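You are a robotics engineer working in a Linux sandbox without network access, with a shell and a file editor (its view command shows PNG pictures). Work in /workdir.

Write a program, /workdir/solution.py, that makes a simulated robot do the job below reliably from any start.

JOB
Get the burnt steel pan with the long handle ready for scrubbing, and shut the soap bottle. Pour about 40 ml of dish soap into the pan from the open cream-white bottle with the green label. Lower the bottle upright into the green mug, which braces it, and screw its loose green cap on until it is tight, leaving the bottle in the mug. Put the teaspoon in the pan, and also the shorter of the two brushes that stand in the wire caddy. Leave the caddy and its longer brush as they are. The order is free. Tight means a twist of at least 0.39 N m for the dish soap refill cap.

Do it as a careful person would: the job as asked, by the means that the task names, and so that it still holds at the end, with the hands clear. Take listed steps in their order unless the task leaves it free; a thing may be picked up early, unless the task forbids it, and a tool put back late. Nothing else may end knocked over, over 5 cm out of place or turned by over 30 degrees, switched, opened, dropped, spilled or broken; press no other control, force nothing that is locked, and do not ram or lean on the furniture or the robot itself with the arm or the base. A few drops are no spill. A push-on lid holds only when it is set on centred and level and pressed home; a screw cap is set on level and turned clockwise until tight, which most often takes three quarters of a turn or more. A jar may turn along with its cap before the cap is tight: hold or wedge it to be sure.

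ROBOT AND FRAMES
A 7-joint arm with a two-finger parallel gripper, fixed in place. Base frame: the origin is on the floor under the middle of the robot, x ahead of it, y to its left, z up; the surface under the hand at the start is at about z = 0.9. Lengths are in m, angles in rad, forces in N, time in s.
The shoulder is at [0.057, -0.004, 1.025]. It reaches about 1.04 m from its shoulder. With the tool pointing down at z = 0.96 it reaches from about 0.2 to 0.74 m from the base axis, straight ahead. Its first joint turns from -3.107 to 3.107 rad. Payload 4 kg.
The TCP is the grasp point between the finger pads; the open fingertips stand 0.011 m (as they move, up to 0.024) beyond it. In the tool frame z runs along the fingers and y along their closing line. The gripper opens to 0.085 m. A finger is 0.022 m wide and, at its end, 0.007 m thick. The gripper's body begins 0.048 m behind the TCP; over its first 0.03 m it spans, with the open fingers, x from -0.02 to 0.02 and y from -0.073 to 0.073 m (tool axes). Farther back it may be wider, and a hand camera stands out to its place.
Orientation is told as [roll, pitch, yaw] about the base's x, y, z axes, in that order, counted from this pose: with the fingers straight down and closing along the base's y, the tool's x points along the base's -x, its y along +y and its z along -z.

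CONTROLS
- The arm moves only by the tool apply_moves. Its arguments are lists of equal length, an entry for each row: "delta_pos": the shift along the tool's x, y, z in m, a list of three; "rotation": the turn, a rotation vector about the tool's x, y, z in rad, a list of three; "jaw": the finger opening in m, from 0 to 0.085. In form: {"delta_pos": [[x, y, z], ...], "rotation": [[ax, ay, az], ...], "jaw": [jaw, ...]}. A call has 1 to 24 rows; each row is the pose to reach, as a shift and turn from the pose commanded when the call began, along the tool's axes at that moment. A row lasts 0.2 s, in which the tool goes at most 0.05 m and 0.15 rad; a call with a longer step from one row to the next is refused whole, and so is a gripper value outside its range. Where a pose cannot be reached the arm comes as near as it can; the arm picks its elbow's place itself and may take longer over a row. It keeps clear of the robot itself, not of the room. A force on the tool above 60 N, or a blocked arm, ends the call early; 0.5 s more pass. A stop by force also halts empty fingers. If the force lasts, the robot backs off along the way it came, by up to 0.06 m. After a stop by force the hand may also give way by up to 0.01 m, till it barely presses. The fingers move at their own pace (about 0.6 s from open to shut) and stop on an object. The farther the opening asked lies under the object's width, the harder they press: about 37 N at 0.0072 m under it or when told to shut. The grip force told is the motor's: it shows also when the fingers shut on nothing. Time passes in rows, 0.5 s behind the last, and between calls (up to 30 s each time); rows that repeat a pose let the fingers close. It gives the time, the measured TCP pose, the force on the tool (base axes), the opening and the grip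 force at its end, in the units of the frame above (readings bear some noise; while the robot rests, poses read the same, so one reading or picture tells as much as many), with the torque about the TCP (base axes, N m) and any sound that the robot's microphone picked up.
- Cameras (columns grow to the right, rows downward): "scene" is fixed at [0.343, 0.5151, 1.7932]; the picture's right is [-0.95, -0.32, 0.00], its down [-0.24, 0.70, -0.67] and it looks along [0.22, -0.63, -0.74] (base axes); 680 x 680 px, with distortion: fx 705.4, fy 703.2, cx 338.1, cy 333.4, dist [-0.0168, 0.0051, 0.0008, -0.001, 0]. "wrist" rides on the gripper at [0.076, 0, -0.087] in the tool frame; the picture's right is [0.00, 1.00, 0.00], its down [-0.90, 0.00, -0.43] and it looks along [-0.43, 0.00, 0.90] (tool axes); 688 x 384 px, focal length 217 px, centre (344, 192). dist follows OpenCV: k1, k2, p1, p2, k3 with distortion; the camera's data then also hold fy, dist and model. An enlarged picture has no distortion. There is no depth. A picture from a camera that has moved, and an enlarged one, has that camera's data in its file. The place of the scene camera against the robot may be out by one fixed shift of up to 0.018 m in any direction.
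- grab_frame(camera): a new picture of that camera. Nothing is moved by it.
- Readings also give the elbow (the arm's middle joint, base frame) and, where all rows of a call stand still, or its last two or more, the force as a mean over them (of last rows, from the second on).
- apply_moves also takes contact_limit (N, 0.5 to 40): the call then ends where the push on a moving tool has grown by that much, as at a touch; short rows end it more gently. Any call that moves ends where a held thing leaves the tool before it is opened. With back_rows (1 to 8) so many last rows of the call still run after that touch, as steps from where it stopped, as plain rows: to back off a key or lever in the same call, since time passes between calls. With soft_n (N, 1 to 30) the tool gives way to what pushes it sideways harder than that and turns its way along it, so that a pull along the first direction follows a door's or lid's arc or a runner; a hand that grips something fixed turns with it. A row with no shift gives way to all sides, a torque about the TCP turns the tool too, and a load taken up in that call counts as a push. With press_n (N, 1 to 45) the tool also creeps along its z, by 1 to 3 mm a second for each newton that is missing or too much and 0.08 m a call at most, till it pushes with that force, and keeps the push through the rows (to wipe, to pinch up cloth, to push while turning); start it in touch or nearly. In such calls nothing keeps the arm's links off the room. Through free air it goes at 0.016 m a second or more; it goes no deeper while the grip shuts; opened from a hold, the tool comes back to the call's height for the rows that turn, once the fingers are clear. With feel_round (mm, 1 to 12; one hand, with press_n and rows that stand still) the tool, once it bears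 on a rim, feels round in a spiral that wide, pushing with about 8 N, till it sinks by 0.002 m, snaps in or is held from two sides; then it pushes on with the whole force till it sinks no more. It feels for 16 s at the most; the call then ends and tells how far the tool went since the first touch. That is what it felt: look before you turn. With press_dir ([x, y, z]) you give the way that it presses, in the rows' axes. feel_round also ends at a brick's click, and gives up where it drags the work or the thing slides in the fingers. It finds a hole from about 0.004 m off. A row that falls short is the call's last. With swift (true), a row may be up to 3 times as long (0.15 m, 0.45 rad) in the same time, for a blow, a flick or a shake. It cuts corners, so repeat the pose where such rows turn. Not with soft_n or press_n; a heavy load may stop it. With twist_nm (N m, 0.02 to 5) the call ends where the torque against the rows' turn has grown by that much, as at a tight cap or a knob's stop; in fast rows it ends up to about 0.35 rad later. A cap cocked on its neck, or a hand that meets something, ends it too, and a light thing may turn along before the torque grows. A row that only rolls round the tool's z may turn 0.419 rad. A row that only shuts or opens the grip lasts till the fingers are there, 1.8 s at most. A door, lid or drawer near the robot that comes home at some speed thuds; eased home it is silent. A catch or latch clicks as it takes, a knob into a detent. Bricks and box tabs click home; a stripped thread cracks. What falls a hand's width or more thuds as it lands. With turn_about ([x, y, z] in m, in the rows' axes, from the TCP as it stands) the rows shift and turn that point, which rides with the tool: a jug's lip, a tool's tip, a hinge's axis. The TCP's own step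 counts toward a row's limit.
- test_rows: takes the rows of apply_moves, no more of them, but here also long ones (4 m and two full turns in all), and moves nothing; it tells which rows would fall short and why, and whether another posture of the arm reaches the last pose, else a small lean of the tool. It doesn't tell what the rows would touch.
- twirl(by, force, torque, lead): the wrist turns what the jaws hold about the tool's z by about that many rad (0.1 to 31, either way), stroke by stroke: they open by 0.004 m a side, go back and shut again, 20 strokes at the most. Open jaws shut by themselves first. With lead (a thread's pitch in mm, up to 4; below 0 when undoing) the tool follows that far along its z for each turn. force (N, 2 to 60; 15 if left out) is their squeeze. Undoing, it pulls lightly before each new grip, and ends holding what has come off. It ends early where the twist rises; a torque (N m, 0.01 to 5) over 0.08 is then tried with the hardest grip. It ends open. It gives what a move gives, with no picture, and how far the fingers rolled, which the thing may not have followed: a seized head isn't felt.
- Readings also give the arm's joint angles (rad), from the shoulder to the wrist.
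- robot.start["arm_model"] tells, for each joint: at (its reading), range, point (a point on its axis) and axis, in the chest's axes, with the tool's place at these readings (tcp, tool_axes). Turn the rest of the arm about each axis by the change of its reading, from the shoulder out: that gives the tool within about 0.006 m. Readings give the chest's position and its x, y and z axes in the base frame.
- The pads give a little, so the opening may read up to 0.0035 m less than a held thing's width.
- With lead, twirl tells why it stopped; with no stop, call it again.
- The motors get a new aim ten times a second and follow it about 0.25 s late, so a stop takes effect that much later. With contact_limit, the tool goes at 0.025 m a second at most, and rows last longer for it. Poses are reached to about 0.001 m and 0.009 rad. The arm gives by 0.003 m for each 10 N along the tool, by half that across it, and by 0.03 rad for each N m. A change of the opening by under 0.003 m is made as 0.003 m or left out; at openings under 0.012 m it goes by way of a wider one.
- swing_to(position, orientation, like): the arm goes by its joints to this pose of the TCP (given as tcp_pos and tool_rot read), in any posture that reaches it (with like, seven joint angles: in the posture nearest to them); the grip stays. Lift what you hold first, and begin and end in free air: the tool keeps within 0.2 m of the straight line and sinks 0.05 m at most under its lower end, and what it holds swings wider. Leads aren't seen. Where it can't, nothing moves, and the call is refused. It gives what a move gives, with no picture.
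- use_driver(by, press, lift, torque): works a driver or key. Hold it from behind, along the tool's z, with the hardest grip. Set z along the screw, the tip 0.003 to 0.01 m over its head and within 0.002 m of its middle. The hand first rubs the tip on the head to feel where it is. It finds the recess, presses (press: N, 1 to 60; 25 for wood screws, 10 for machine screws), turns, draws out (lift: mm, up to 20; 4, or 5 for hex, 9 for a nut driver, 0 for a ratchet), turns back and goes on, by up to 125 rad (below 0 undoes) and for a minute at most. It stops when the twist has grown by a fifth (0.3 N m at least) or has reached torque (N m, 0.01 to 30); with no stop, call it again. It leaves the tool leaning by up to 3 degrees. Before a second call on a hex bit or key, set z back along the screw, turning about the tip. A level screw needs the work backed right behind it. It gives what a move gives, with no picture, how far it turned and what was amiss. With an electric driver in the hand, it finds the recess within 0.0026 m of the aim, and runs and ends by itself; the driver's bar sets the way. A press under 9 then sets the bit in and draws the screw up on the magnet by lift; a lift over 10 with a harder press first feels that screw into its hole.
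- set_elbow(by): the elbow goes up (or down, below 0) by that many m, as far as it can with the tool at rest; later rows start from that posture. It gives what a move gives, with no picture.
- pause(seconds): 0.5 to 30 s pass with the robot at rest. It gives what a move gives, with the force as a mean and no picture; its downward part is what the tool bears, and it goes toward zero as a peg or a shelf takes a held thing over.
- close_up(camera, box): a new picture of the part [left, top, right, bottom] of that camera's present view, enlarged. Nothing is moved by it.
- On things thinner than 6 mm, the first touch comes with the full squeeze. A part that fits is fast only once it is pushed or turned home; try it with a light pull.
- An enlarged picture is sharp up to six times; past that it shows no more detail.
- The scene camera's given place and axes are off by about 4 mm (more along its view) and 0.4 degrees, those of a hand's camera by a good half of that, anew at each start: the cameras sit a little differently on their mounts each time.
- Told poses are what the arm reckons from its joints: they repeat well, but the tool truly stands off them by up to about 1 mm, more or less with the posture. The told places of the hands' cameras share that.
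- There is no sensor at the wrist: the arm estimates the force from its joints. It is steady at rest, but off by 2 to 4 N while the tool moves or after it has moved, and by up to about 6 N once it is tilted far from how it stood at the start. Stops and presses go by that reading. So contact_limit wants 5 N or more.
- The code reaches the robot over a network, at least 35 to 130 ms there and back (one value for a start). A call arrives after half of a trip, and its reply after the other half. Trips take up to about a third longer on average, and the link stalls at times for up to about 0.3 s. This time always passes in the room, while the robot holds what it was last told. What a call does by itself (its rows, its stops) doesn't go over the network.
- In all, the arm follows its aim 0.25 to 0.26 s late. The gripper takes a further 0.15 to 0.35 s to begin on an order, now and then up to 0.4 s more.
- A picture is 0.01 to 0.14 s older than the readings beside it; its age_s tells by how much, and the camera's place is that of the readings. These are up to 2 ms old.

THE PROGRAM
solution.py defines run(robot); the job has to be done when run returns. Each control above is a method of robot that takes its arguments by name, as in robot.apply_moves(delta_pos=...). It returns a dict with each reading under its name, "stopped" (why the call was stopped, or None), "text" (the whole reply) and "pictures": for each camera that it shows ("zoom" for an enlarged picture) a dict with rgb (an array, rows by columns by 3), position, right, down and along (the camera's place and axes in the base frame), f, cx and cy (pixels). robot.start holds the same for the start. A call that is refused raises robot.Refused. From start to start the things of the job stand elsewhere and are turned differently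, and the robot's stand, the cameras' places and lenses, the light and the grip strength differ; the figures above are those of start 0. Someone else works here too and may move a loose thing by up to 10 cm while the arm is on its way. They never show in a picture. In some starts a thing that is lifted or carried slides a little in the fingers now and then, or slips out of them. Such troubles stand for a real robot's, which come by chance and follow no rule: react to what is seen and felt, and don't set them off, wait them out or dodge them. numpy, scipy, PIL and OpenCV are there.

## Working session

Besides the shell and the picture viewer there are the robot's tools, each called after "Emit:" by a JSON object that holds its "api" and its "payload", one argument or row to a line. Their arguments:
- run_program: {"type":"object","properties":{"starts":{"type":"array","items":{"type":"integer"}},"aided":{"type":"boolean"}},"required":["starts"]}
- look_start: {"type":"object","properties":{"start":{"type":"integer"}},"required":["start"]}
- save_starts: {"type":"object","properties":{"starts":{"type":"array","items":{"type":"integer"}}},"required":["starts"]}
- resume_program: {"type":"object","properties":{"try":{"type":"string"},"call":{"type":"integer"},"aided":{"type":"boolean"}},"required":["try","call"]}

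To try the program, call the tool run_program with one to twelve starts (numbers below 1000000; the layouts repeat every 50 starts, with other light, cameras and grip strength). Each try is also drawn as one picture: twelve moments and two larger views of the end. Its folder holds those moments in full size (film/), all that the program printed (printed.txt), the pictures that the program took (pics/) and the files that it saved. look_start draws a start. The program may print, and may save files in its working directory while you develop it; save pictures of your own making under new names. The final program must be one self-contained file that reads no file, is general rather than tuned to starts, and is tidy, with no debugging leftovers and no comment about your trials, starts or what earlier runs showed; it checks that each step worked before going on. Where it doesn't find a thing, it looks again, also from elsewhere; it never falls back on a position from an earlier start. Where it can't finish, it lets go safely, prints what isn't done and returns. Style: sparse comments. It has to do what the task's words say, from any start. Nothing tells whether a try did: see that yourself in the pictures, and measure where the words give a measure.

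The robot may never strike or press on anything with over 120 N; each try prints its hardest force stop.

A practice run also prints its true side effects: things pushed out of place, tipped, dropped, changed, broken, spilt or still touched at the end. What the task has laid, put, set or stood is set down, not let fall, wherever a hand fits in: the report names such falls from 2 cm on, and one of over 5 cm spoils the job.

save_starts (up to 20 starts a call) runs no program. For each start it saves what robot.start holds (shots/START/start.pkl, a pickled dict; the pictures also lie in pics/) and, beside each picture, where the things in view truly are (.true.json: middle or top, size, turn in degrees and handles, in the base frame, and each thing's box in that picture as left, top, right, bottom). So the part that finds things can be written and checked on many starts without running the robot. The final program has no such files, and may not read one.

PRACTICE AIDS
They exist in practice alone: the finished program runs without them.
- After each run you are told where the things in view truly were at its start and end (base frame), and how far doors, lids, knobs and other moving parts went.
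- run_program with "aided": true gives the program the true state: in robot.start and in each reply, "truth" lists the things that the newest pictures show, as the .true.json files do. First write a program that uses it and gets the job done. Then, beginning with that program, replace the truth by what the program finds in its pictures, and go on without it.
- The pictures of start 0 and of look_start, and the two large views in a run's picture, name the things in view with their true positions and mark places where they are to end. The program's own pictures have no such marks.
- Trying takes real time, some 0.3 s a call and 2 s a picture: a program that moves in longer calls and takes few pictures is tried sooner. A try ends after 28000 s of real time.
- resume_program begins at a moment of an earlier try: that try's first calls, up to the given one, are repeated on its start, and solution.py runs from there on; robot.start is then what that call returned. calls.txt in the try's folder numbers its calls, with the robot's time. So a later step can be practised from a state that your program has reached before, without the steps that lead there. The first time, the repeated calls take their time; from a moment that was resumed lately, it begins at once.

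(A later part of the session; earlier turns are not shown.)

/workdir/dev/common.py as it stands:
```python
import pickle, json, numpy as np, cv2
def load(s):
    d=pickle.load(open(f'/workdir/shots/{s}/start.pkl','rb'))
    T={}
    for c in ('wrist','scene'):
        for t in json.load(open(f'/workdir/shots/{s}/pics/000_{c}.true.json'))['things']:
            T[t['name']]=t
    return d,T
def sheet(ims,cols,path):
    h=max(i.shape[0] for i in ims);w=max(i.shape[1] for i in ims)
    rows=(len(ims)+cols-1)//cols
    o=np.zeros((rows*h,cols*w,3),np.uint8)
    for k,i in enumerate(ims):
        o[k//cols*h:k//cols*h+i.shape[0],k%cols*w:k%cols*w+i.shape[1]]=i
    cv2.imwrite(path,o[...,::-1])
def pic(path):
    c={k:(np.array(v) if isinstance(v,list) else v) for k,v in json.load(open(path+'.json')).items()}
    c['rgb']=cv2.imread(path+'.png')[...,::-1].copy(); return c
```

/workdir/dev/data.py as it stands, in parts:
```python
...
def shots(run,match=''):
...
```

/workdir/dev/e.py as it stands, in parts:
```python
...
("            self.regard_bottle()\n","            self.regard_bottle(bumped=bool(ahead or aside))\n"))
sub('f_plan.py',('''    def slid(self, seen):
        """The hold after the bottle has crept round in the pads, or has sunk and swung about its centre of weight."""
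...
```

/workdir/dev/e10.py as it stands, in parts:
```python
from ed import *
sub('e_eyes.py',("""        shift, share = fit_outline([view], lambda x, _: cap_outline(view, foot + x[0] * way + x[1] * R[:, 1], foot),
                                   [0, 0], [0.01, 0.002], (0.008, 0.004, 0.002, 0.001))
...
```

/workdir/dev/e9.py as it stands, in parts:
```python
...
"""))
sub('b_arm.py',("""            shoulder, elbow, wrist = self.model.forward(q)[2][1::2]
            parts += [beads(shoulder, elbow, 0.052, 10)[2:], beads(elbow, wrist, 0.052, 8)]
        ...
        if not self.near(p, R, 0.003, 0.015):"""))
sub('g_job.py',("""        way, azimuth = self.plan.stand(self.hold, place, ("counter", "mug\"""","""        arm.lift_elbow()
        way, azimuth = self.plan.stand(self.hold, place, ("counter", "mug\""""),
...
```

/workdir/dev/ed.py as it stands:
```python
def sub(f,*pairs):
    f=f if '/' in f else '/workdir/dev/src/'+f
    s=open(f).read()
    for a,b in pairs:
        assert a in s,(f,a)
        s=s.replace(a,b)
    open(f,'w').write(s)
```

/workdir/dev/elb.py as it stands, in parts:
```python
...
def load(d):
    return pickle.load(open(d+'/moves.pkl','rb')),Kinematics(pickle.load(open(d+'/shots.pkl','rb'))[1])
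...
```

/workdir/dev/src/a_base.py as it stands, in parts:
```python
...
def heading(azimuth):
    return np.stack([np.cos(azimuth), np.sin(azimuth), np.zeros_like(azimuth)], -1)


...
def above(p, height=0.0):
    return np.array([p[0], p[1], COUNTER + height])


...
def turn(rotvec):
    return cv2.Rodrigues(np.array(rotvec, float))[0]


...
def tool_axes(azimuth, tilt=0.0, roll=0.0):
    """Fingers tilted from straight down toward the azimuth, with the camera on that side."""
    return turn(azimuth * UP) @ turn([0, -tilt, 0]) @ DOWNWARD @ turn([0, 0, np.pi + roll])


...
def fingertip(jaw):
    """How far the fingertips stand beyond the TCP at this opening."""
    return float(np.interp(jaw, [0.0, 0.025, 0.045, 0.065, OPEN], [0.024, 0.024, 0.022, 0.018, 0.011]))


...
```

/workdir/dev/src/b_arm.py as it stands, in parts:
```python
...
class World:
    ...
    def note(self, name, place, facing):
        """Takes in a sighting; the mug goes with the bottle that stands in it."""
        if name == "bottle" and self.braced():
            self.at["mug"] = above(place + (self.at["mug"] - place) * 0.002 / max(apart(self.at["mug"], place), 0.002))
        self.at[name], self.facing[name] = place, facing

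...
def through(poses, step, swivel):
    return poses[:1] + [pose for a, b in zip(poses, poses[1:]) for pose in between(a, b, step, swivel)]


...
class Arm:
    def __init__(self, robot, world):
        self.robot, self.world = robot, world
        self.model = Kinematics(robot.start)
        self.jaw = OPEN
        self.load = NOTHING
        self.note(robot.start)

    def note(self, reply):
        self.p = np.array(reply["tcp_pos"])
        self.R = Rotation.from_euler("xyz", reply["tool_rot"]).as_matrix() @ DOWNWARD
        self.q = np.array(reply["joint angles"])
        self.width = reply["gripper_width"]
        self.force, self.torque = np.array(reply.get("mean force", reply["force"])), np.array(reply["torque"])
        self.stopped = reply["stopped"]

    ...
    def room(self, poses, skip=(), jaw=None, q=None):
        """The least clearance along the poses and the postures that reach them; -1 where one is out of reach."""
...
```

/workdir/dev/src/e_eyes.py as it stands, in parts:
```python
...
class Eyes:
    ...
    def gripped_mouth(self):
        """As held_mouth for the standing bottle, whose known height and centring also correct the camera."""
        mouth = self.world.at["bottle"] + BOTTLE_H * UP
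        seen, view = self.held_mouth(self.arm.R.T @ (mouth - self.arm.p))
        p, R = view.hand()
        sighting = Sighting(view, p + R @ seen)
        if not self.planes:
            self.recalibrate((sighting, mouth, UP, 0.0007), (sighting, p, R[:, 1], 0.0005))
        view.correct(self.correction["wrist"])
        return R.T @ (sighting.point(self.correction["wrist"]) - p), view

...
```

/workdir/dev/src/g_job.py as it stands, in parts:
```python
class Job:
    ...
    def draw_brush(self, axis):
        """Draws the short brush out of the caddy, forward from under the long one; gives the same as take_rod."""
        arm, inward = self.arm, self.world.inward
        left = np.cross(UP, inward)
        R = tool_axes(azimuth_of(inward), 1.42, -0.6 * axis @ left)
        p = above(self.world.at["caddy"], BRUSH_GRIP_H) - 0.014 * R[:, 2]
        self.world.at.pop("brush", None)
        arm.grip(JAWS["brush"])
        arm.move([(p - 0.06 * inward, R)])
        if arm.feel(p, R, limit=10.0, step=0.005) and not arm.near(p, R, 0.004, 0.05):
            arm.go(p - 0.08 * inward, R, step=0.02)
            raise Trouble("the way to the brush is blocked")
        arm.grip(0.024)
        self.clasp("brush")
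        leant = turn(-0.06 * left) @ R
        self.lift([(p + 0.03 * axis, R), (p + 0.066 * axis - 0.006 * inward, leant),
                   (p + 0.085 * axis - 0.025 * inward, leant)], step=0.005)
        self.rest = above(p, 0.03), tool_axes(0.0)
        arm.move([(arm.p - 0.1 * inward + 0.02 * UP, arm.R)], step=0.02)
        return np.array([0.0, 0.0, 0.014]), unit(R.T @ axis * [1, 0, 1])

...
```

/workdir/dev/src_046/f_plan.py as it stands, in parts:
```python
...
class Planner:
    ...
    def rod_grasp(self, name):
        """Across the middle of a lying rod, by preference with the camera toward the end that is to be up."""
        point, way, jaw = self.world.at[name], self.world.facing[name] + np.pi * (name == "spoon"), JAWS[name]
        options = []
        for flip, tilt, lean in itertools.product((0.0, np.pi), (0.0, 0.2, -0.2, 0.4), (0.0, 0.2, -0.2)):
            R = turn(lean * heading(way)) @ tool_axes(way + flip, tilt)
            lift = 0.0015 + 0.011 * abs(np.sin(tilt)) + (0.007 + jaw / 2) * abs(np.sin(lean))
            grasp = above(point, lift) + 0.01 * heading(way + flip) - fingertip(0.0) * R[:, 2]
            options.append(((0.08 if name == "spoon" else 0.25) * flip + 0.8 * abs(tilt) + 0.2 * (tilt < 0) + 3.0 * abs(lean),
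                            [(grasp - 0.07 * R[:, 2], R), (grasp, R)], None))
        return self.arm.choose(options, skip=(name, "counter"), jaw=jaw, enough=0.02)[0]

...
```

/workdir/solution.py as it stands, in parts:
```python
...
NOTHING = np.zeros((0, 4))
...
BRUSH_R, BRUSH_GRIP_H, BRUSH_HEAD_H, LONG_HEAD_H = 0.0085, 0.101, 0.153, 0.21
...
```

View /workdir/view/a.png

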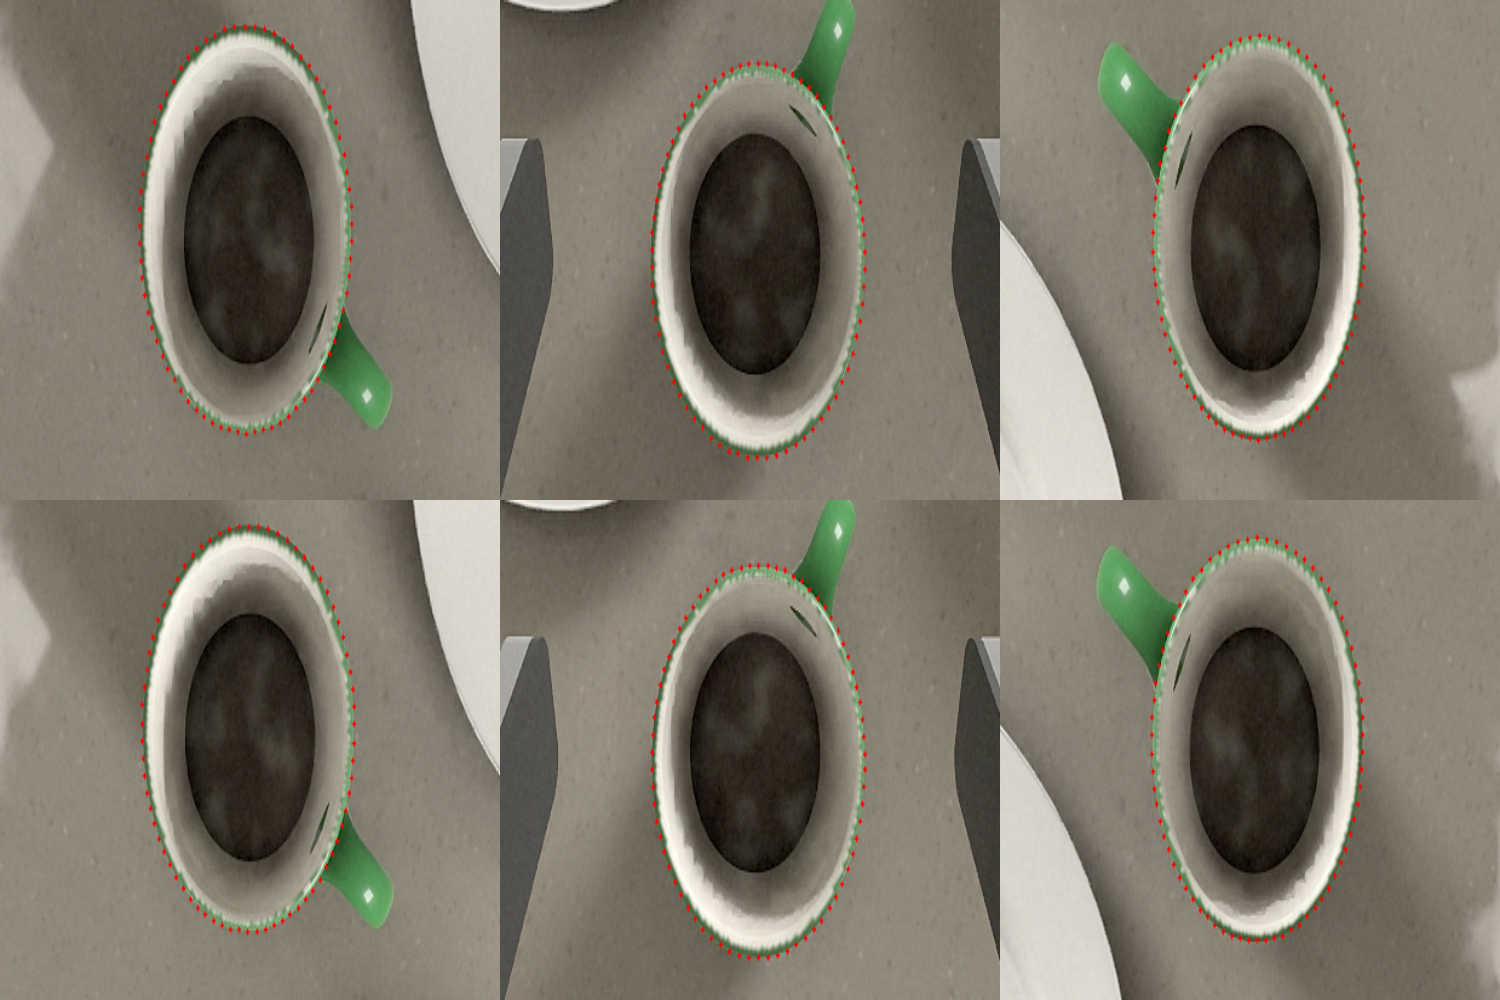

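```bash
cd /workdir/dev; for d in ../runs/051_start* ../runs/049_start591 ../runs/047_start* ../runs/040_start441 ../runs/040_start445; do echo $(basename $d) $(grep -m1 "slip_on/feel" $d/log.txt | grep -o " p\[[^]]*\]") $(grep "palm_round/feel.*stopped" $d/log.txt | tail -1| grep -o " p\[[^]]*\]") $(grep -m1 "  foot" $d/log.txt) $(grep -m1 -o "bottle\[[^]]*\]" $d/log.txt) $(grep -m1 "soap/lift" $d/log.txt | grep -o " p\[[^]]*\]\|bottle\[[^]]*\]"); done; python3 - <<'E'
import pickle
for n in ('051_start591','040_start441','051_start593'):
    st=pickle.load(open(f'/workdir/runs/{n}/shots.pkl','rb'))[1];print(st['chest position'],st['chest axes'],st['tcp_pos'])
E
```

```text
051_start582 p[0.3742, -0.3714, 1.1231] p[0.3661, -0.3772, 1.053] foot [ 0.3671 -0.3773 0.9066] bottle[0.672, -0.126, 0.995] p[0.6713, -0.1247, 1.1423] bottle[0.672, -0.125, 1.12]
051_start585 p[0.0028, -0.4336, 1.1236] p[-0.0066, -0.4306, 1.053] foot [-0.0072 -0.4319 0.9913] bottle[0.354, -0.56, 0.995] p[0.3544, -0.5603, 1.1427] bottle[0.355, -0.56, 1.119]
051_start587 p[0.2524, -0.1191, 1.1237] p[0.2465, -0.1258, 1.053] foot [ 0.2449 -0.127 0.9071] bottle[0.496, -0.13, 0.995] p[0.4985, -0.1289, 1.143] bottle[0.497, -0.13, 1.12]
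051_start591 p[0.4201, -0.3413, 1.1251] p[0.4116, -0.3482, 1.0571] foot [ 0.4121 -0.3502 0.9112] bottle[0.661, -0.024, 0.995] p[0.6635, -0.0223, 1.143] bottle[0.662, -0.023, 1.119]
051_start593 p[0.3339, -0.2094, 1.1234] p[0.3278, -0.2163, 1.053] foot [ 0.3252 -0.2159 0.9069] bottle[0.657, -0.086, 0.995] p[0.6576, -0.0856, 1.1432] bottle[0.658, -0.085, 1.12]
051_start594 p[0.2998, -0.1327, 1.1244] p[0.2931, -0.1412, 1.0533] foot [ 0.2928 -0.1411 0.9069] bottle[0.708, -0.056, 0.995] p[0.7085, -0.0543, 1.1424] bottle[0.708, -0.054, 1.12]
049_start591 foot [ 0.4119 -0.3509 0.9102] bottle[0.661, -0.024, 0.995] p[0.6628, -0.0233, 1.1423] bottle[0.661, -0.023, 1.119]
047_start580 p[0.2425, -0.3475, 1.1237] p[0.2338, -0.3519, 1.0531] foot [ 0.2317 -0.3514 0.9069] bottle[0.578, -0.11, 0.995] p[0.5783, -0.1099, 1.1389] bottle[0.598, -0.12, 0.995]
047_start581 p[0.3675, -0.3397, 1.1239] p[0.3591, -0.346, 1.0531] foot [ 0.3585 -0.3446 0.9072] bottle[0.618, -0.038, 0.995] p[0.6186, -0.0378, 1.1433] bottle[0.619, -0.037, 1.121]
047_start583 p[0.3246, -0.3752, 1.1231] p[0.3152, -0.3798, 1.0528] foot [ 0.3153 -0.3804 0.9067] bottle[0.514, -0.212, 0.995] p[0.5142, -0.2125, 1.1428] bottle[0.515, -0.213, 1.12]
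047_start585 p[0.0025, -0.4344, 1.1241] p[-0.0061, -0.4332, 1.0528] foot [-0.0072 -0.4314 0.9072] bottle[0.354, -0.56, 0.995] p[0.3538, -0.5599, 1.1433] bottle[0.354, -0.56, 1.12]
047_start586 p[0.3613, -0.1416, 1.1236] p[0.3576, -0.1483, 1.0533] foot [ 0.357 -0.1476 0.9066] bottle[0.61, -0.062, 0.995] p[0.6126, -0.0619, 1.1426] bottle[0.612, -0.062, 1.119]
047_start589 p[0.3274, -0.0654, 1.1242] p[0.3243, -0.0735, 1.0532] foot [ 0.3243 -0.0746 0.9075] bottle[0.643, -0.229, 0.995] p[0.6433, -0.2291, 1.1433] bottle[0.644, -0.229, 1.12]
047_start590 p[0.3671, -0.2198, 1.1199] p[0.3636, -0.2276, 1.053] foot [ 0.3599 -0.2256 0.9068] bottle[0.673, -0.224, 0.995] p[0.674, -0.2243, 1.1425] bottle[0.673, -0.224, 1.119]
040_start441 p[0.4174, -0.3439, 1.1239] p[0.4103, -0.3499, 1.053] foot [ 0.4094 -0.3505 0.9072] bottle[0.661, -0.024, 0.995] p[0.6611, -0.0228, 1.1429] bottle[0.661, -0.024, 1.12]
040_start445 p[0.3077, -0.376, 1.1242] p[0.2982, -0.3798, 1.0533] foot [ 0.2981 -0.3811 0.9067] bottle[0.607, -0.24, 0.995] p[0.6077, -0.239, 1.143] bottle[0.607, -0.239, 1.12]
[-0.0001, 0.0002, 1.0248] [[1.0, -0.0002, 0.0], [0.0002, 1.0, 0.0], [0.0, 0.0, 1.0]] [0.3763, 0.0172, 1.2018]
[-0.0001, 0.0, 1.0247] [[1.0, 0.0, 0.0], [0.0, 1.0, 0.0], [0.0, 0.0, 1.0]] [0.2447, -0.2851, 1.222]
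[-0.0, -0.0001, 1.0248] [[1.0, -0.0002, 0.0], [0.0002, 1.0, 0.0], [0.0, 0.0, 1.0]] [0.3742, 0.0434, 1.2009]
```

```bash
cd /workdir/dev; grep -n "palm_round/feel\|palm_round p\|twists\|clasp:cap\|close_in:cap\|close_in:spoon\|clasp:spoon\|set_cap/lift\|take_rod:spoon/lift" ../runs/051_start591/log.txt ../runs/040_start441/log.txt | grep -v close_up| cut -c9-230; grep "draw_brush/lift" ../runs/04[79]*/log.txt ../runs/040_start441/log.txt | cut -c9-200
```

```text
051_start591/log.txt:185:114 196.3 apply_moves cap/set_cap/close_in:cap/feel/go p[0.5317, -0.0495, 0.9279] w0.0521 F[2.4, 0.5, -0.6]   
051_start591/log.txt:189:116 198.5 apply_moves cap/set_cap/clasp:cap/grip p[0.5317, -0.0495, 0.9277] w0.0363 F[0.8, 1.8, 0.8]   
051_start591/log.txt:192:118 200.0 apply_moves cap/set_cap/lift p[0.5315, -0.0493, 0.9774] w0.0363 F[1.4, -0.4, 0.3]   cap[0.53, -0.05, 0.958] y-90 t0
051_start591/log.txt:214:135 238.3 apply_moves cap/palm_round/feel/go p[0.4112, -0.3478, 1.0606] w0.0853 F[1.0, 1.7, 1.8]   
051_start591/log.txt:226:147 258.9 apply_moves cap/palm_round/feel/go p[0.4123, -0.3479, 1.0589] w0.0853 F[0.1, 0.6, 3.3] stopped in row 4: the force on the tool changed by as much as was aske  
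051_start591/log.txt:227:148 261.1 apply_moves cap/palm_round p[0.4137, -0.3492, 1.0582] w0.0853 F[-0.4, 2.1, 44.5]   
051_start591/log.txt:268:  twists 0.14 0 0.0
051_start591/log.txt:275:174 295.0 apply_moves cap/palm_round/feel/go p[0.4114, -0.3471, 1.0621] w0.0853 F[0.6, -0.6, 1.5]   
051_start591/log.txt:287:186 315.8 apply_moves cap/palm_round/feel/go p[0.4116, -0.3482, 1.0571] w0.0853 F[0.3, 0.3, 0.7] stopped in row 6: the force on the tool changed by as much as was aske  cap[0.411, -0.348, 1.093] y-
051_start591/log.txt:288:187 318.0 apply_moves cap/palm_round p[0.4122, -0.3492, 1.0562] w0.0853 F[-1.3, 0.1, 44.8]   bottle[0.411, -0.348, 1.002] y-84 t0 cap[0.411, -0.348, 1.092] y-3 t0
051_start591/log.txt:319:  twists 0.19 6 0.48
051_start591/log.txt:343:218 362.9 apply_moves spoon/take_rod:spoon/close_in:spoon/feel/go p[0.635, -0.1737, 0.9284] w0.0265 F[-1.7, 0.3, 6.1]   
051_start591/log.txt:344:219 363.7 apply_moves spoon/take_rod:spoon/close_in:spoon/settle/go p[0.635, -0.1736, 0.9283] w0.0265 F[-1.9, -1.0, 9.7]   
051_start591/log.txt:345:220 364.5 apply_moves spoon/take_rod:spoon/close_in:spoon/settle/go p[0.6351, -0.1736, 0.9283] w0.0269 F[-1.4, -2.1, 13.3]   
051_start591/log.txt:346:221 365.2 apply_moves spoon/take_rod:spoon/close_in:spoon/settle/go p[0.6353, -0.1738, 0.9283] w0.0273 F[-3.6, -2.4, 16.6]   
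051_start591/log.txt:347:222 366.8 apply_moves spoon/take_rod:spoon/close_in:spoon/settle/go p[0.636, -0.1741, 0.928] w0.0269 F[-3.6, -1.6, 20.4]   
051_start591/log.txt:351:224 369.3 apply_moves spoon/take_rod:spoon/clasp:spoon/grip p[0.6367, -0.1731, 0.9287] w0.0067 F[-2.7, -0.2, 20.5]   spoon[0.637, -0.17, 0.907] y47 t4
051_start591/log.txt:352:225 370.7 apply_moves spoon/take_rod:spoon/lift p[0.6361, -0.1714, 0.9637] w0.0067 F[0.7, 0.0, 1.3]   spoon[0.637, -0.168, 0.942] y47 t5
051_start591/log.txt:353:226 371.4 apply_moves spoon/take_rod:spoon/lift p[0.637, -0.1727, 0.9794] w0.0067 F[1.1, 0.6, -0.5]   spoon[0.638, -0.169, 0.958] y47 t4
040_start441/log.txt:157:93 167.5 apply_moves cap/set_cap/close_in:cap/feel/go p[0.5299, -0.0515, 0.9273] w0.0520 F[-0.3, 0.0, -0.8]   
040_start441/log.txt:158:94 168.2 apply_moves cap/set_cap/close_in:cap/settle/go p[0.5307, -0.0502, 0.9274] w0.0520 F[0.1, 0.1, -0.4]   
040_start441/log.txt:162:96 169.9 apply_moves cap/set_cap/clasp:cap/grip p[0.5307, -0.0502, 0.9274] w0.0364 F[-0.1, 0.2, -0.6]   
040_start441/log.txt:165:98 171.4 apply_moves cap/set_cap/lift p[0.5302, -0.0501, 0.9775] w0.0364 F[0.0, -1.1, 0.3]   cap[0.53, -0.05, 0.959] y-90 t0
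040_start441/log.txt:188:116 211.7 apply_moves cap/palm_round/feel/go p[0.4083, -0.351, 1.0617] w0.0853 F[0.1, -0.5, -0.1]   
040_start441/log.txt:191:119 215.1 apply_moves cap/palm_round/feel/go p[0.409, -0.3511, 1.0547] w0.0853 F[-1.2, 0.5, 1.1] stopped in row 7: the force on the tool changed by as much as was aske  
040_start441/log.txt:192:120 217.3 apply_moves cap/palm_round p[0.4106, -0.352, 1.0539] w0.0853 F[-4.5, 1.8, 45.0]   
040_start441/log.txt:193:121 218.7 apply_moves cap/palm_round p[0.4104, -0.3518, 1.0536] w0.0853 F[-2.3, 0.6, 48.0]   cap[0.41, -0.351, 1.094] y141 t0
040_start441/log.txt:195:122 220.1 apply_moves cap/palm_round p[0.4102, -0.3518, 1.0534] w0.0853 F[-3.6, 1.0, 49.4]   cap[0.41, -0.351, 1.094] y125 t0
040_start441/log.txt:197:123 221.5 apply_moves cap/palm_round p[0.4101, -0.3519, 1.053] w0.0853 F[-3.0, 1.0, 51.4]   cap[0.409, -0.351, 1.093] y109 t0
040_start441/log.txt:199:124 222.9 apply_moves cap/palm_round p[0.4096, -0.3517, 1.0528] w0.0853 F[-1.8, 0.4, 51.6]   cap[0.409, -0.351, 1.093] y93 t0
040_start441/log.txt:201:125 224.2 apply_moves cap/palm_round p[0.4092, -0.3518, 1.0528] w0.0853 F[-0.7, 0.7, 51.8]   cap[0.409, -0.351, 1.093] y77 t0
040_start441/log.txt:203:126 225.6 apply_moves cap/palm_round p[0.4094, -0.3517, 1.0525] w0.0853 F[-1.9, -0.7, 53.1]   cap[0.409, -0.351, 1.093] y61 t0
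040_start441/log.txt:205:127 227.0 apply_moves cap/palm_round p[0.4094, -0.3518, 1.0524] w0.0853 F[-2.4, 0.0, 53.3]   cap[0.41, -0.351, 1.093] y45 t0
040_start441/log.txt:207:128 228.4 apply_moves cap/palm_round p[0.4094, -0.3516, 1.0523] w0.0853 F[-1.6, 0.7, 53.4]   cap[0.41, -0.351, 1.093] y29 t0
040_start441/log.txt:209:129 229.7 apply_moves cap/palm_round p[0.4093, -0.3514, 1.0521] w0.0853 F[0.1, 0.3, 51.5]   bottle[0.409, -0.351, 1.002] y-83 t0 cap[0.409, -0.351, 1.092] y13 t0
040_start441/log.txt:211:130 231.1 apply_moves cap/palm_round p[0.4095, -0.3513, 1.0519] w0.0853 F[-2.5, 0.3, 55.3]   cap[0.41, -0.351, 1.092] y-3 t0
040_start441/log.txt:213:  twists [ 0.   -0.05 -0.09 -0.01 -0.01  0.04  0.  ] 10
040_start441/log.txt:220:136 245.8 apply_moves cap/palm_round/feel/go p[0.4107, -0.3501, 1.0616] w0.0853 F[-0.6, -0.3, 0.4]   
040_start441/log.txt:222:138 248.6 apply_moves cap/palm_round/feel/go p[0.4103, -0.3499, 1.053] w0.0853 F[0.0, 0.0, 1.6] stopped in row 7: the force on the tool changed by as much as was aske  
040_start441/log.txt:223:139 250.8 apply_moves cap/palm_round p[0.4115, -0.3507, 1.0522] w0.0853 F[-2.4, 1.4, 44.5]   bottle[0.41, -0.351, 1.002] y-83 t0 cap[0.41, -0.351, 1.092] y-3 t0
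040_start441/log.txt:224:140 252.2 apply_moves cap/palm_round p[0.4116, -0.3509, 1.0519] w0.0853 F[-3.1, 1.1, 49.6]   cap[0.411, -0.351, 1.092] y-20 t0
040_start441/log.txt:226:141 253.6 apply_moves cap/palm_round p[0.4118, -0.3505, 1.0517] w0.0853 F[-1.4, 0.4, 50.2]   bottle[0.41, -0.351, 1.002] y-85 t0 mug[0.413, -0.368, 0.947] y-78 t0 cap[0.41, -0.351, 1.092] y-34 t0
040_start441/log.txt:228:142 254.6 apply_moves cap/palm_round p[0.4119, -0.3504, 1.0515] w0.0853 F[-3.9, 1.2, 51.4]   bottle[0.41, -0.351, 1.002] y-90 t0 cap[0.411, -0.351, 1.092] y-43 t0
040_start441/log.txt:230:143 255.6 apply_moves cap/palm_round p[0.4119, -0.3506, 1.0515] w0.0853 F[-2.6, 1.7, 52.0]   bottle[0.41, -0.35, 1.002] y-98 t0 mug[0.413, -0.368, 0.947] y-79 t0 cap[0.41, -0.351, 1.092] y-51 t0
040_start441/log.txt:232:144 256.6 apply_moves cap/palm_round p[0.4117, -0.3502, 1.0515] w0.0853 F[-3.4, 0.6, 52.5]   bottle[0.41, -0.35, 1.002] y-105 t0 cap[0.411, -0.35, 1.092] y-58 t0
040_start441/log.txt:234:145 257.5 apply_moves cap/palm_round p[0.4118, -0.3505, 1.0515] w0.0853 F[-2.5, -0.1, 54.3]   bottle[0.41, -0.35, 1.002] y-113 t0 cap[0.41, -0.35, 1.092] y-67 t0
040_start441/log.txt:236:146 258.5 apply_moves cap/palm_round p[0.4115, -0.3506, 1.0515] w0.0853 F[-1.7, -1.0, 54.4]   bottle[0.41, -0.35, 1.002] y-120 t0 mug[0.413, -0.368, 0.947] y-80 t0 cap[0.41, -0.35, 1.092] y-74 t0
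040_start441/log.txt:238:147 259.5 apply_moves cap/palm_round p[0.4114, -0.3506, 1.0515] w0.0853 F[-2.0, -0.7, 52.9]   bottle[0.41, -0.35, 1.002] y-128 t0 cap[0.41, -0.35, 1.092] y-82 t0
040_start441/log.txt:240:148 260.5 apply_moves cap/palm_round p[0.4113, -0.3504, 1.0516] w0.0853 F[-1.8, -1.6, 52.4]   bottle[0.41, -0.35, 1.002] y-136 t0 cap[0.41, -0.35, 1.092] y-90 t0
040_start441/log.txt:242:149 261.4 apply_moves cap/palm_round p[0.4105, -0.3507, 1.0516] w0.0853 F[-1.8, -0.8, 52.7]   bottle[0.41, -0.35, 1.002] y-144 t0 mug[0.413, -0.368, 0.947] y-81 t0 cap[0.41, -0.35, 1.092] y-98 t0
040_start441/log.txt:244:150 262.4 apply_moves cap/palm_round p[0.4105, -0.3507, 1.0516] w0.0853 F[-2.2, -1.1, 54.5]   bottle[0.41, -0.35, 1.002] y-152 t0 mug[0.412, -0.368, 0.947] y-81 t0 cap[0.41, -0.35, 1.092] y-106 t0
040_start441/log.txt:246:151 263.4 apply_moves cap/palm_round p[0.4103, -0.3508, 1.0516] w0.0853 F[-1.9, -1.9, 54.5]   bottle[0.409, -0.35, 1.002] y-159 t0 cap[0.41, -0.35, 1.092] y-113 t0
040_start441/log.txt:248:152 264.4 apply_moves cap/palm_round p[0.4102, -0.3509, 1.0516] w0.0853 F[-2.2, -1.6, 55.4]   bottle[0.41, -0.35, 1.002] y-167 t0 mug[0.412, -0.368, 0.947] y-82 t0 cap[0.41, -0.35, 1.092] y-122 t0
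040_start441/log.txt:250:153 265.3 apply_moves cap/palm_round p[0.4102, -0.351, 1.0516] w0.0853 F[-0.6, -1.6, 55.0]   bottle[0.41, -0.35, 1.002] y-175 t0 cap[0.41, -0.35, 1.092] y-129 t0
040_start441/log.txt:252:154 266.3 apply_moves cap/palm_round p[0.4098, -0.3512, 1.0515] w0.0853 F[-2.0, -1.7, 54.8]   bottle[0.41, -0.35, 1.002] y177 t0 cap[0.41, -0.35, 1.092] y-137 t0
040_start441/log.txt:254:  twists [0.37 0.32 0.37 0.52 0.42 0.44 0.47] 25
040_start441/log.txt:276:168 293.7 apply_moves spoon/take_rod:spoon/close_in:spoon/feel/go p[0.6307, -0.1752, 0.9249] w0.0260 F[0.3, -0.3, 0.9]   
040_start441/log.txt:280:170 296.2 apply_moves spoon/take_rod:spoon/clasp:spoon/grip p[0.6307, -0.1753, 0.9254] w0.0073 F[0.3, -0.2, 1.0]   spoon[0.637, -0.17, 0.907] y46 t0
040_start441/log.txt:281:171 297.8 apply_moves spoon/take_rod:spoon/lift p[0.6314, -0.1757, 0.9757] w0.0073 F[0.7, -0.5, 1.2]   spoon[0.637, -0.17, 0.957] y46 t0
047_start580/log.txt:271 462.0 apply_moves brush/draw_brush/lift p[0.7299, 0.1875, 1.0886] w0.0163 F[0.9, -1.8, -1.2]   brush[0.736, 0.194, 1.09] y127 t7 long[0.81, 0.192, 1.03] y145 t6 wire[0
047_start581/log.txt:265 437.4 apply_moves brush/draw_brush/lift p[0.7267, 0.2356, 1.0881] w0.0164 F[0.3, 0.8, -2.1]   brush[0.734, 0.242, 1.089] y129 t6 long[0.809, 0.242, 1.03] y145 t6 wire[
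047_start583/log.txt:245 431.3 apply_moves brush/draw_brush/lift p[0.727, 0.2365, 1.0871] w0.0163 F[5.1, 0.7, -3.0]   brush[0.735, 0.243, 1.089] y126 t7 long[0.81, 0.241, 1.03] y145 t6 wire[0.
047_start585/log.txt:253 445.1 apply_moves brush/draw_brush/lift p[0.6457, -0.4534, 1.0881] w0.0165 F[-3.3, -0.1, 4.4]   brush[0.655, -0.454, 1.089] y82 t7 wire[0.664, -0.545, 0.958] y-135 t1
047_start586/log.txt:282 452.7 apply_moves brush/draw_brush/lift p[0.7809, 0.2354, 1.0879] w0.0165 F[1.1, -0.6, -0.1]   brush[0.785, 0.241, 1.089] y129 t6 long[0.86, 0.241, 1.03] y145 t6 wire[
047_start589/log.txt:287 514.6 apply_moves brush/draw_brush/lift p[0.7796, 0.2363, 1.0883] w0.0163 F[-1.5, -0.8, 2.1]   brush[0.786, 0.243, 1.089] y125 t9 long[0.86, 0.241, 1.03] y145 t6 wire[
047_start590/log.txt:266 480.6 apply_moves brush/draw_brush/lift p[0.7781, 0.1357, 1.0877] w0.0163 F[2.4, -1.0, -2.0]   brush[0.783, 0.142, 1.089] y127 t6 long[0.859, 0.142, 1.03] y145 t6 wire
049_start591/log.txt:265 418.8 apply_moves brush/draw_brush/lift p[0.7853, 0.235, 1.0868] w0.0164 F[1.4, 1.5, -2.4]   brush[0.787, 0.241, 1.087] y127 t6
049_start593/log.txt:347 588.1 apply_moves brush/draw_brush/lift p[0.7791, 0.1849, 1.088] w0.0163 F[-1.3, 0.9, -4.9]  hardest press of base, trunk or arm so far: 68 N stops so far: 3 brush[0.7
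040_start441/log.txt:200 343.9 apply_moves brush/draw_brush/lift p[0.7786, 0.2352, 1.0879] w0.0164 F[0.6, -0.1, 6.2]   brush[0.785, 0.241, 1.09] y128 t6 long[0.86, 0.241, 1.03] y145 t6 wire[0.
```

```bash
cd /workdir/dev; grep -n "spoon" ../runs/051_start585/log.txt | sed -n 1,60p | cut -c1-210 | tail -42; python3 - <<'E'
from data import *
S=list(shots('051_start585','glance:spoon'))
print([s.n for s in S]);sheet([cv2.resize(s.pic['rgb'],(500,500)) for s in (S[0],S[-1])],2,'../view/a.png');print(S[-1].at,S[-1].facing)
E
```

```text
488:  measure spoon (array([ 0.24449947, -0.62780993,  0.9       ]), np.float64(1.0471975511965976))
489:313 506.6 apply_moves spoon/take_rod:spoon/clasp:spoon/grip p[0.2395, -0.6392, 0.925] w0.0073 F[0.0, 1.3, 2.4]   spoon[0.244, -0.63, 0.907] y61 t2
490:314 508.1 apply_moves spoon/take_rod:spoon/lift p[0.2394, -0.6398, 0.9756] w0.0073 F[-0.7, -0.1, 2.0]   spoon[0.244, -0.63, 0.958] y61 t2
491:315 511.8 apply_moves spoon/lay/travel/move p[0.4383, -0.5958, 1.056] w0.0000 F[-2.9, 0.6, 3.6] stopped in row 13: the held thing left the tool; the commanded pose is  spoon[0.42, -0.666, 0.939] y86 t45
492:  TROUBLE spoon stopped in row 13: the held thing left the tool stopped in row 13: the held thing left the tool; the command
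493:316 513.5 pause let_go/wait p[0.4382, -0.5958, 1.056] w0.0000 F[-3.4, 1.0, 3.9]   spoon[0.403, -0.676, 0.907] y75 t13
498:  STEP spoon 320
499:321 520.9 apply_moves spoon/stowed:spoon/pan_floor/find:pan/confirm:pan/hover:pan/travel/move p[0.4855, -0.6355, 1.1262] w0.0848 F[-2.4, -0.4, 3.2]   
500:322 0.0 close_up spoon/stowed:spoon/pan_floor/find:pan/confirm:pan/check:pan/glance:pan/close_up pNone w0.0000 FNone   
503:323 0.0 grab_frame spoon/stowed:spoon/pan_floor/find:pan/confirm:pan/frame pNone w0.0000 FNone   
504:324 0.0 close_up spoon/stowed:spoon/pan_floor/glance:pan/close_up pNone w0.0000 FNone   
506:325 523.0 apply_moves spoon/take_rod:spoon/find:spoon/confirm:spoon/hover:spoon/travel/move p[0.4124, -0.5553, 1.1291] w0.0848 F[-0.7, 0.0, 3.3]   
507:326 0.0 close_up spoon/take_rod:spoon/find:spoon/confirm:spoon/check:spoon/glance:spoon/close_up pNone w0.0000 FNone   
509:  measure spoon None
510:327 527.6 pause spoon/take_rod:spoon/find:spoon/wait p[0.4126, -0.5555, 1.1294] w0.0848 F[-1.4, -0.3, 3.0]   
511:328 0.0 grab_frame spoon/take_rod:spoon/find:spoon/frame pNone w0.0000 FNone   
512:  locate spoon (array([ 0.4052, -0.6768,  0.9   ]), np.float64(1.361356816555577), np.float32(0.60002834))
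513:329 530.5 apply_moves spoon/take_rod:spoon/find:spoon/confirm:spoon/hover:spoon/travel/move p[0.3937, -0.6551, 1.1216] w0.0848 F[-2.0, 0.0, 3.5]   
514:330 0.0 close_up spoon/take_rod:spoon/find:spoon/confirm:spoon/check:spoon/glance:spoon/close_up pNone w0.0000 FNone   
516:  measure spoon (array([ 0.4022, -0.6788,  0.9   ]), np.float64(1.335176877775662))
517:  TROUBLE spoon there is no room for the hand 
520:  STEP spoon 332
521:333 537.0 apply_moves spoon/stowed:spoon/pan_floor/find:pan/confirm:pan/hover:pan/travel/move p[0.4868, -0.6333, 1.1261] w0.0848 F[-1.8, -0.7, 2.2]   
522:334 0.0 close_up spoon/stowed:spoon/pan_floor/find:pan/confirm:pan/check:pan/glance:pan/close_up pNone w0.0000 FNone   
525:335 0.0 grab_frame spoon/stowed:spoon/pan_floor/find:pan/confirm:pan/frame pNone w0.0000 FNone   
526:336 0.0 close_up spoon/stowed:spoon/pan_floor/glance:pan/close_up pNone w0.0000 FNone   
528:337 539.1 apply_moves spoon/take_rod:spoon/find:spoon/confirm:spoon/hover:spoon/travel/move p[0.3905, -0.6557, 1.1228] w0.0848 F[-0.7, -0.2, 2.2]   
529:338 0.0 close_up spoon/take_rod:spoon/find:spoon/confirm:spoon/check:spoon/glance:spoon/close_up pNone w0.0000 FNone   
531:  measure spoon (array([ 0.4032, -0.6778,  0.9   ]), np.float64(1.335176877775662))
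532:  TROUBLE spoon there is no room for the hand 
535:  STEP spoon 340
536:341 545.4 apply_moves spoon/stowed:spoon/pan_floor/find:pan/confirm:pan/hover:pan/travel/move p[0.4852, -0.635, 1.126] w0.0848 F[-1.3, 0.1, 3.2]   
537:342 0.0 close_up spoon/stowed:spoon/pan_floor/find:pan/confirm:pan/check:pan/glance:pan/close_up pNone w0.0000 FNone   
540:343 0.0 grab_frame spoon/stowed:spoon/pan_floor/find:pan/confirm:pan/frame pNone w0.0000 FNone   
541:344 0.0 close_up spoon/stowed:spoon/pan_floor/glance:pan/close_up pNone w0.0000 FNone   
543:345 548.1 apply_moves spoon/take_rod:spoon/find:spoon/confirm:spoon/hover:spoon/travel/move p[0.393, -0.6551, 1.1218] w0.0848 F[-2.3, 0.4, 1.6]   
544:346 0.0 close_up spoon/take_rod:spoon/find:spoon/confirm:spoon/check:spoon/glance:spoon/close_up pNone w0.0000 FNone   
546:  measure spoon (array([ 0.4032, -0.6778,  0.9   ]), np.float64(1.335176877775662))
547:  TROUBLE spoon there is no room for the hand 
550:  STEP spoon 348
551:349 555.0 apply_moves spoon/stowed:spoon/pan_floor/find:pan/confirm:pan/hover:pan/travel/move p[0.4849, -0.635, 1.1249] w0.0848 F[-1.2, -0.5, 3.1]   
552:350 0.0 close_up spoon/stowed:spoon/pan_floor/find:pan/confirm:pan/check:pan/glance:pan/close_up pNone w0.0000 FNone   
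[305, 308, 312, 326, 330, 338, 346, 354, 362]
{'bottle': array([-0.007, -0.431,  0.907]), 'mug': array([-0.00793474, -0.43065186,  0.9       ]), 'pan': array([ 0.49695049, -0.65290062,  0.9       ]), 'spoon': array([ 0.403, -0.676,  0.9  ]), 'cap': array([-0.007, -0.431,  0.9  ]), 'caddy': array([ 0.67282843, -0.49031371,  0.9       ])} {'bottle': np.float64(-0.05235987755982989), 'mug': np.float64(-0.5759586531581288), 'pan': np.float64(-2.3736477827122884), 'spoon': np.float64(1.3089969389957472), 'cap': np.float64(2.91469985083053)}
```

View /workdir/view/a.png

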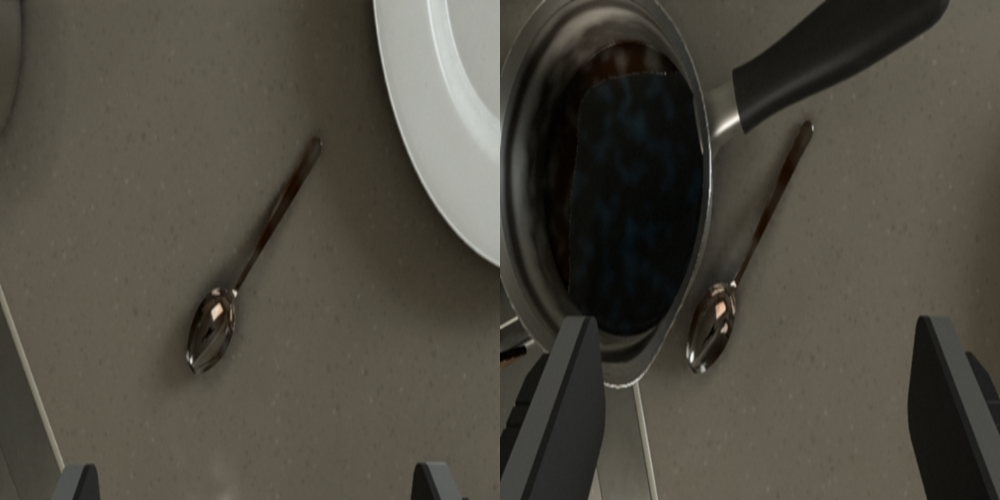

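```bash
cd /workdir/dev; cat > rg.py <<'E'
from data import *
s=list(shots('051_start585','glance:spoon'))[-1]
a=s.arm;W=a.world;W.at,W.facing,W.inward=s.at,s.facing,s.inward;name='spoon'
point, way = W.at[name], W.facing[name] + np.pi
for jaw in (0.026,0.018):
  res=[]
  for flip, tilt, lean,sh in itertools.product((0.0, np.pi), (0.0, 0.2, -0.2, 0.4,-0.4,0.6), (0.0, 0.2, -0.2,0.35,-0.35),(0.01,0.0,0.03)):
    R = turn(lean * heading(way)) @ tool_axes(way + flip, tilt)
    lift = 0.0015 + 0.011 * abs(np.sin(tilt)) + (0.007 + jaw / 2) * abs(np.sin(lean))
    grasp = above(point, lift) + sh * heading(way + flip) - fingertip(0.0) * R[:, 2]
    res.append((round(a.room(through([(grasp - 0.07 * R[:, 2], R), (grasp, R)],.06,.25),(name,'counter'),jaw)[0],4),round(flip),tilt,lean,sh))
  print(jaw,sorted(res)[::-1][:14], sorted(r for r in res if abs(r[3])<0.3)[-3:])
E
python3 rg.py; cat fake.py; head -3 fake300.txt
```

```text
0.026 [(0.009, 0, 0.0, 0.35, 0.01), (0.0058, 0, 0.4, 0.35, 0.03), (0.0043, 3, 0.0, 0.35, 0.0), (0.0043, 0, 0.0, 0.35, 0.0), (0.0037, 0, 0.2, 0.35, 0.03), (0.0034, 0, 0.2, 0.35, 0.01), (0.0001, 3, 0.0, 0.35, 0.01), (-0.0004, 3, -0.2, 0.35, 0.0), (-0.0004, 0, 0.2, 0.35, 0.0), (-0.0026, 0, 0.6, 0.35, 0.03), (-0.0027, 0, 0.4, 0.35, 0.01), (-0.0032, 0, 0.4, 0.2, 0.03), (-0.0039, 0, 0.2, 0.2, 0.03), (-0.004, 3, -0.2, 0.35, 0.01)] [(-0.0065, 0, 0.2, 0.2, 0.01), (-0.0039, 0, 0.2, 0.2, 0.03), (-0.0032, 0, 0.4, 0.2, 0.03)]
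0.018 [(0.0108, 0, 0.0, 0.35, 0.01), (0.0071, 0, 0.4, 0.35, 0.03), (0.0066, 0, 0.2, 0.35, 0.03), (0.0056, 3, 0.0, 0.35, 0.0), (0.0056, 0, 0.0, 0.35, 0.0), (0.0045, 0, 0.2, 0.35, 0.01), (0.0012, 3, 0.0, 0.35, 0.01), (0.0004, 3, -0.2, 0.35, 0.0), (0.0004, 0, 0.2, 0.35, 0.0), (-0.001, 0, 0.6, 0.35, 0.03), (-0.0013, 0, 0.4, 0.2, 0.03), (-0.0019, 0, 0.4, 0.35, 0.01), (-0.0024, 0, 0.2, 0.2, 0.03), (-0.0026, 3, -0.2, 0.35, 0.01)] [(-0.0049, 0, 0.2, 0.2, 0.01), (-0.0024, 0, 0.2, 0.2, 0.03), (-0.0013, 0, 0.4, 0.2, 0.03)]
import sys,time,glob,traceback
from common import *
exec(''.join(open(f).read() for f in sorted(glob.glob('src/[a-g]_*.py'))))
from tplan import setup as _s
log=say=lambda *a:None
def one(s,shake=0):
    W0,a0=_s(s%50);Rb=a0.robot;J=Job(Rb);a=J.arm;W=J.world;W.at,W.facing,W.inward=dict(W0.at),W0.facing,W0.inward;E=J.eyes
    note=''
    if s>=50:
        rng=np.random.default_rng(s);n=['bottle','cap','spoon','mug','pan'][s//50%5];old=W.at.pop(n);r=dict(bottle=.033,cap=.02,spoon=.04,mug=.045,pan=.07)[n]
        for _ in range(200):
            p=old+rng.uniform(0.04,0.1)*heading(rng.uniform(0,6.3))
            if W.clearance(np.array([[*(p+0.02*UP),r]]),('counter',))>0.01 and (p-W0.at['cap'])@np.cross(UP,W.inward)<0.05 and (p-W0.at['caddy'])@W.inward>-0.56: break
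        else: p=old
        W.at[n]=p;note=n+str((p-old)[:2].round(2))
    S=dict(name='',t=0,short=0,V=290.)
    def swing(q,splits=2): S['t']+=1+np.abs(q-a.q).max()*2;a.q=q;a.p,a.R=a.model.forward(q)[:2];return True
    def rows(poses,**k):
        S['t']+=0.5+0.2*len(poses)
        a.width=a.jaw or WIDTHS[J.held or S['name']];a.stopped=None
        for p,R in poses:
            q=a.model.follow(a.q,p,R)
            if q is None: S['short']+=1;return
            a.q=q;a.p,a.R=a.model.forward(q)[:2]
            if J.held=='cap' and a.jaw==0 and k.get('contact_limit')==6.0 and (a.p+a.R@a.load[0,:3])[2]<1.097+CAP_H/2: a.stopped='touch';return
            if J.held is None and a.jaw==OPEN and k.get('contact_limit')==6.0 and a.p[2]<1.053: a.stopped='touch';return
        a.torque=np.array([0,0,0.5*(a.p[2]<1.056)]);a.force=np.array([0,0,PRESS])
    def lift_elbow():
        while abs(a.q[2])>0.5:
            tcp,tool,P,A=a.model.forward(a.q);n=np.linalg.svd(np.vstack([np.cross(A,tcp-P).T,A.T]))[2][-1]
            c=[a.model.follow(a.q+k*n,a.p,a.R) for k in (-.15,.15)];c=[q for q in c if q is not None and a.model.margin(q)>0.06 and a.model.forward(q)[2][3,2]>P[3,2]+1e-4]
            if not c: break
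            a.q=c[0]
    a.lift_elbow=lift_elbow;a.swing=swing;a.rows=rows;a.wait=lambda t:None
    for f in ('frame','close_up','past_bottle'): setattr(E,f,lambda *a,**k:None)
    def check(name,*x,**k):
        S['name']=name
        if name=='bottle': W.at[name]=above(W.at[name],MUG_FLOOR*W.braced())
        return True
    def stem(v): S['name']='brush';return unit(UP+0.08*np.cross(UP,W.inward)-0.02*W.inward)
    E.stem=stem;W.facing['cap']=None;E.cap_opening=lambda:-UP;E.gripped_mouth=lambda:(0.072*Hold.SQUARE,type("V",(),dict(hand=lambda s:(a.p,a.R)))());E.pan_floor=lambda:E.find('pan') or 1
    globals()['differ']=lambda a,b:True;W.spots=[W0.at[n] for n in ('bottle','mug','cap','spoon')]
    E.check=E.measure=check;E.moved=lambda n:False;E.bottle_in_mug=lambda:True;E.cap_on_bottle=lambda:apart(W.at["cap"],W.at["bottle"])<0.03;E.held_cap=lambda u,*a:u;E.held_mouth=lambda g:(g,None)
    J.gauge=lambda *x:290-J.poured
    exec(open('fake_more.py').read(),dict(globals(),**locals()))
    o=[]
    def survey():
        E.sweep(OUTLOOKS[1]);E.sweep(OUTLOOKS[0])
        E.locate=lambda *a,**k:True;E.spot_caddy(E.sweep(SINK_OUTLOOKS));E.find('mug')
        for offset, tilt in ((1.57, 0.1), (0, 0.7), (-1.57, 0.1)): E.hover("mug", offset, tilt)
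    for st in [survey]+[getattr(E,n,None) or getattr(J,n) for n in 'soap cap spoon brush'.split()]:
        t=time.time();t0=S['t']
        try: st();o.append('%d/%.0f'%(S['t']-t0,time.time()-t))
        except Trouble as e: o.append('[%s %s %s]'%(st.__name__,e,'/'.join(f.name for f in traceback.extract_tb(e.__traceback__)[2:])));a.load=NOTHING;J.held=None
    return ' '.join([str(s),note,*o,'short %d'%S['short'] if S['short'] else ''])
if __name__=='__main__':
    from multiprocessing import Pool
    for l in Pool(2).imap(one,eval(sys.argv[1])):
        if len(sys.argv)<3 or '[' in l.split(' ',2)[2].split('] ',1)[-1] or 'short' in l or ' [' in l: print(l,flush=True)
50 cap[ 0.07 -0.01] 45/2 60/7 90/2 30/1 37/2 
51 cap[-0.01 -0.09] 52/2 63/5 89/2 34/1 36/3 
52 cap[-0.07 -0.04] 51/2 63/5 87/2 28/1 41/3 
```

```bash
cd /workdir/dev; cp -r src src_051; python3 - <<'E'
from ed import *
sub('b_arm.py',('''        self.load = NOTHING
        self.note(robot.start)''','''        self.load = NOTHING
        self.sag = 0.0  # how much lower the hand stands than the arm reckons
        self.note(robot.start)'''))
sub('e_eyes.py',('''(sighting, p, R[:, 1], 0.0005))
''','''(sighting, p, R[:, 1], 0.0005))
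            self.arm.sag = np.clip((sighting.point(self.correction["wrist"]) - mouth)[2], -0.006, 0.006)
'''))
sub('f_plan.py',('(0.0, 0.2, -0.2, 0.4), (0.0, 0.2, -0.2)):','(0.0, 0.2, -0.2, 0.4), (0.0, 0.2, -0.2, 0.35, -0.35)):'),
('lift = 0.0015 + 0.011 *','lift = self.arm.sag + 0.0015 + 0.011 *'))
sub('g_job.py',('above(self.world.at["caddy"], BRUSH_GRIP_H) - 0.014','above(self.world.at["caddy"], BRUSH_GRIP_H + arm.sag) - 0.014'))
E
cat src/[a-g]_*.py rec.py | sed 's/(0.0, 0.2, -0.2, 0.35, -0.35)):/(0.35, -0.35)):/' > ../solution.py; grep -c "(0.35, -0.35)):" ../solution.py; grep "\[.*\[" fake300.txt | head -5 | cut -c1-200; wc -l fake300.txt
```

```text
1
111 spoon[0.02 0.04] 53/1 62/2 94/1 [spoon there is no room for the hand lay/lay/choose] 44/1 
183 mug[ 0.08 -0.05] 49/2 60/4 [cap there is no room for the hand set_cap/over_neck/choose] 30/1 34/2 
191 mug[ 0.03 -0.09] 46/1 61/4 [cap there is no room for the hand set_cap/over_neck/choose] 31/1 36/2 
    if W.clearance(np.array([[*(p+0.02*UP),r]]),('counter',))>0.01 and (p-W0.at['cap'])@np.cross(UP,W.inward)<0.05 and (p-W0.at['caddy'])@W.inward>-0.56: break
174 fake300.txt
```

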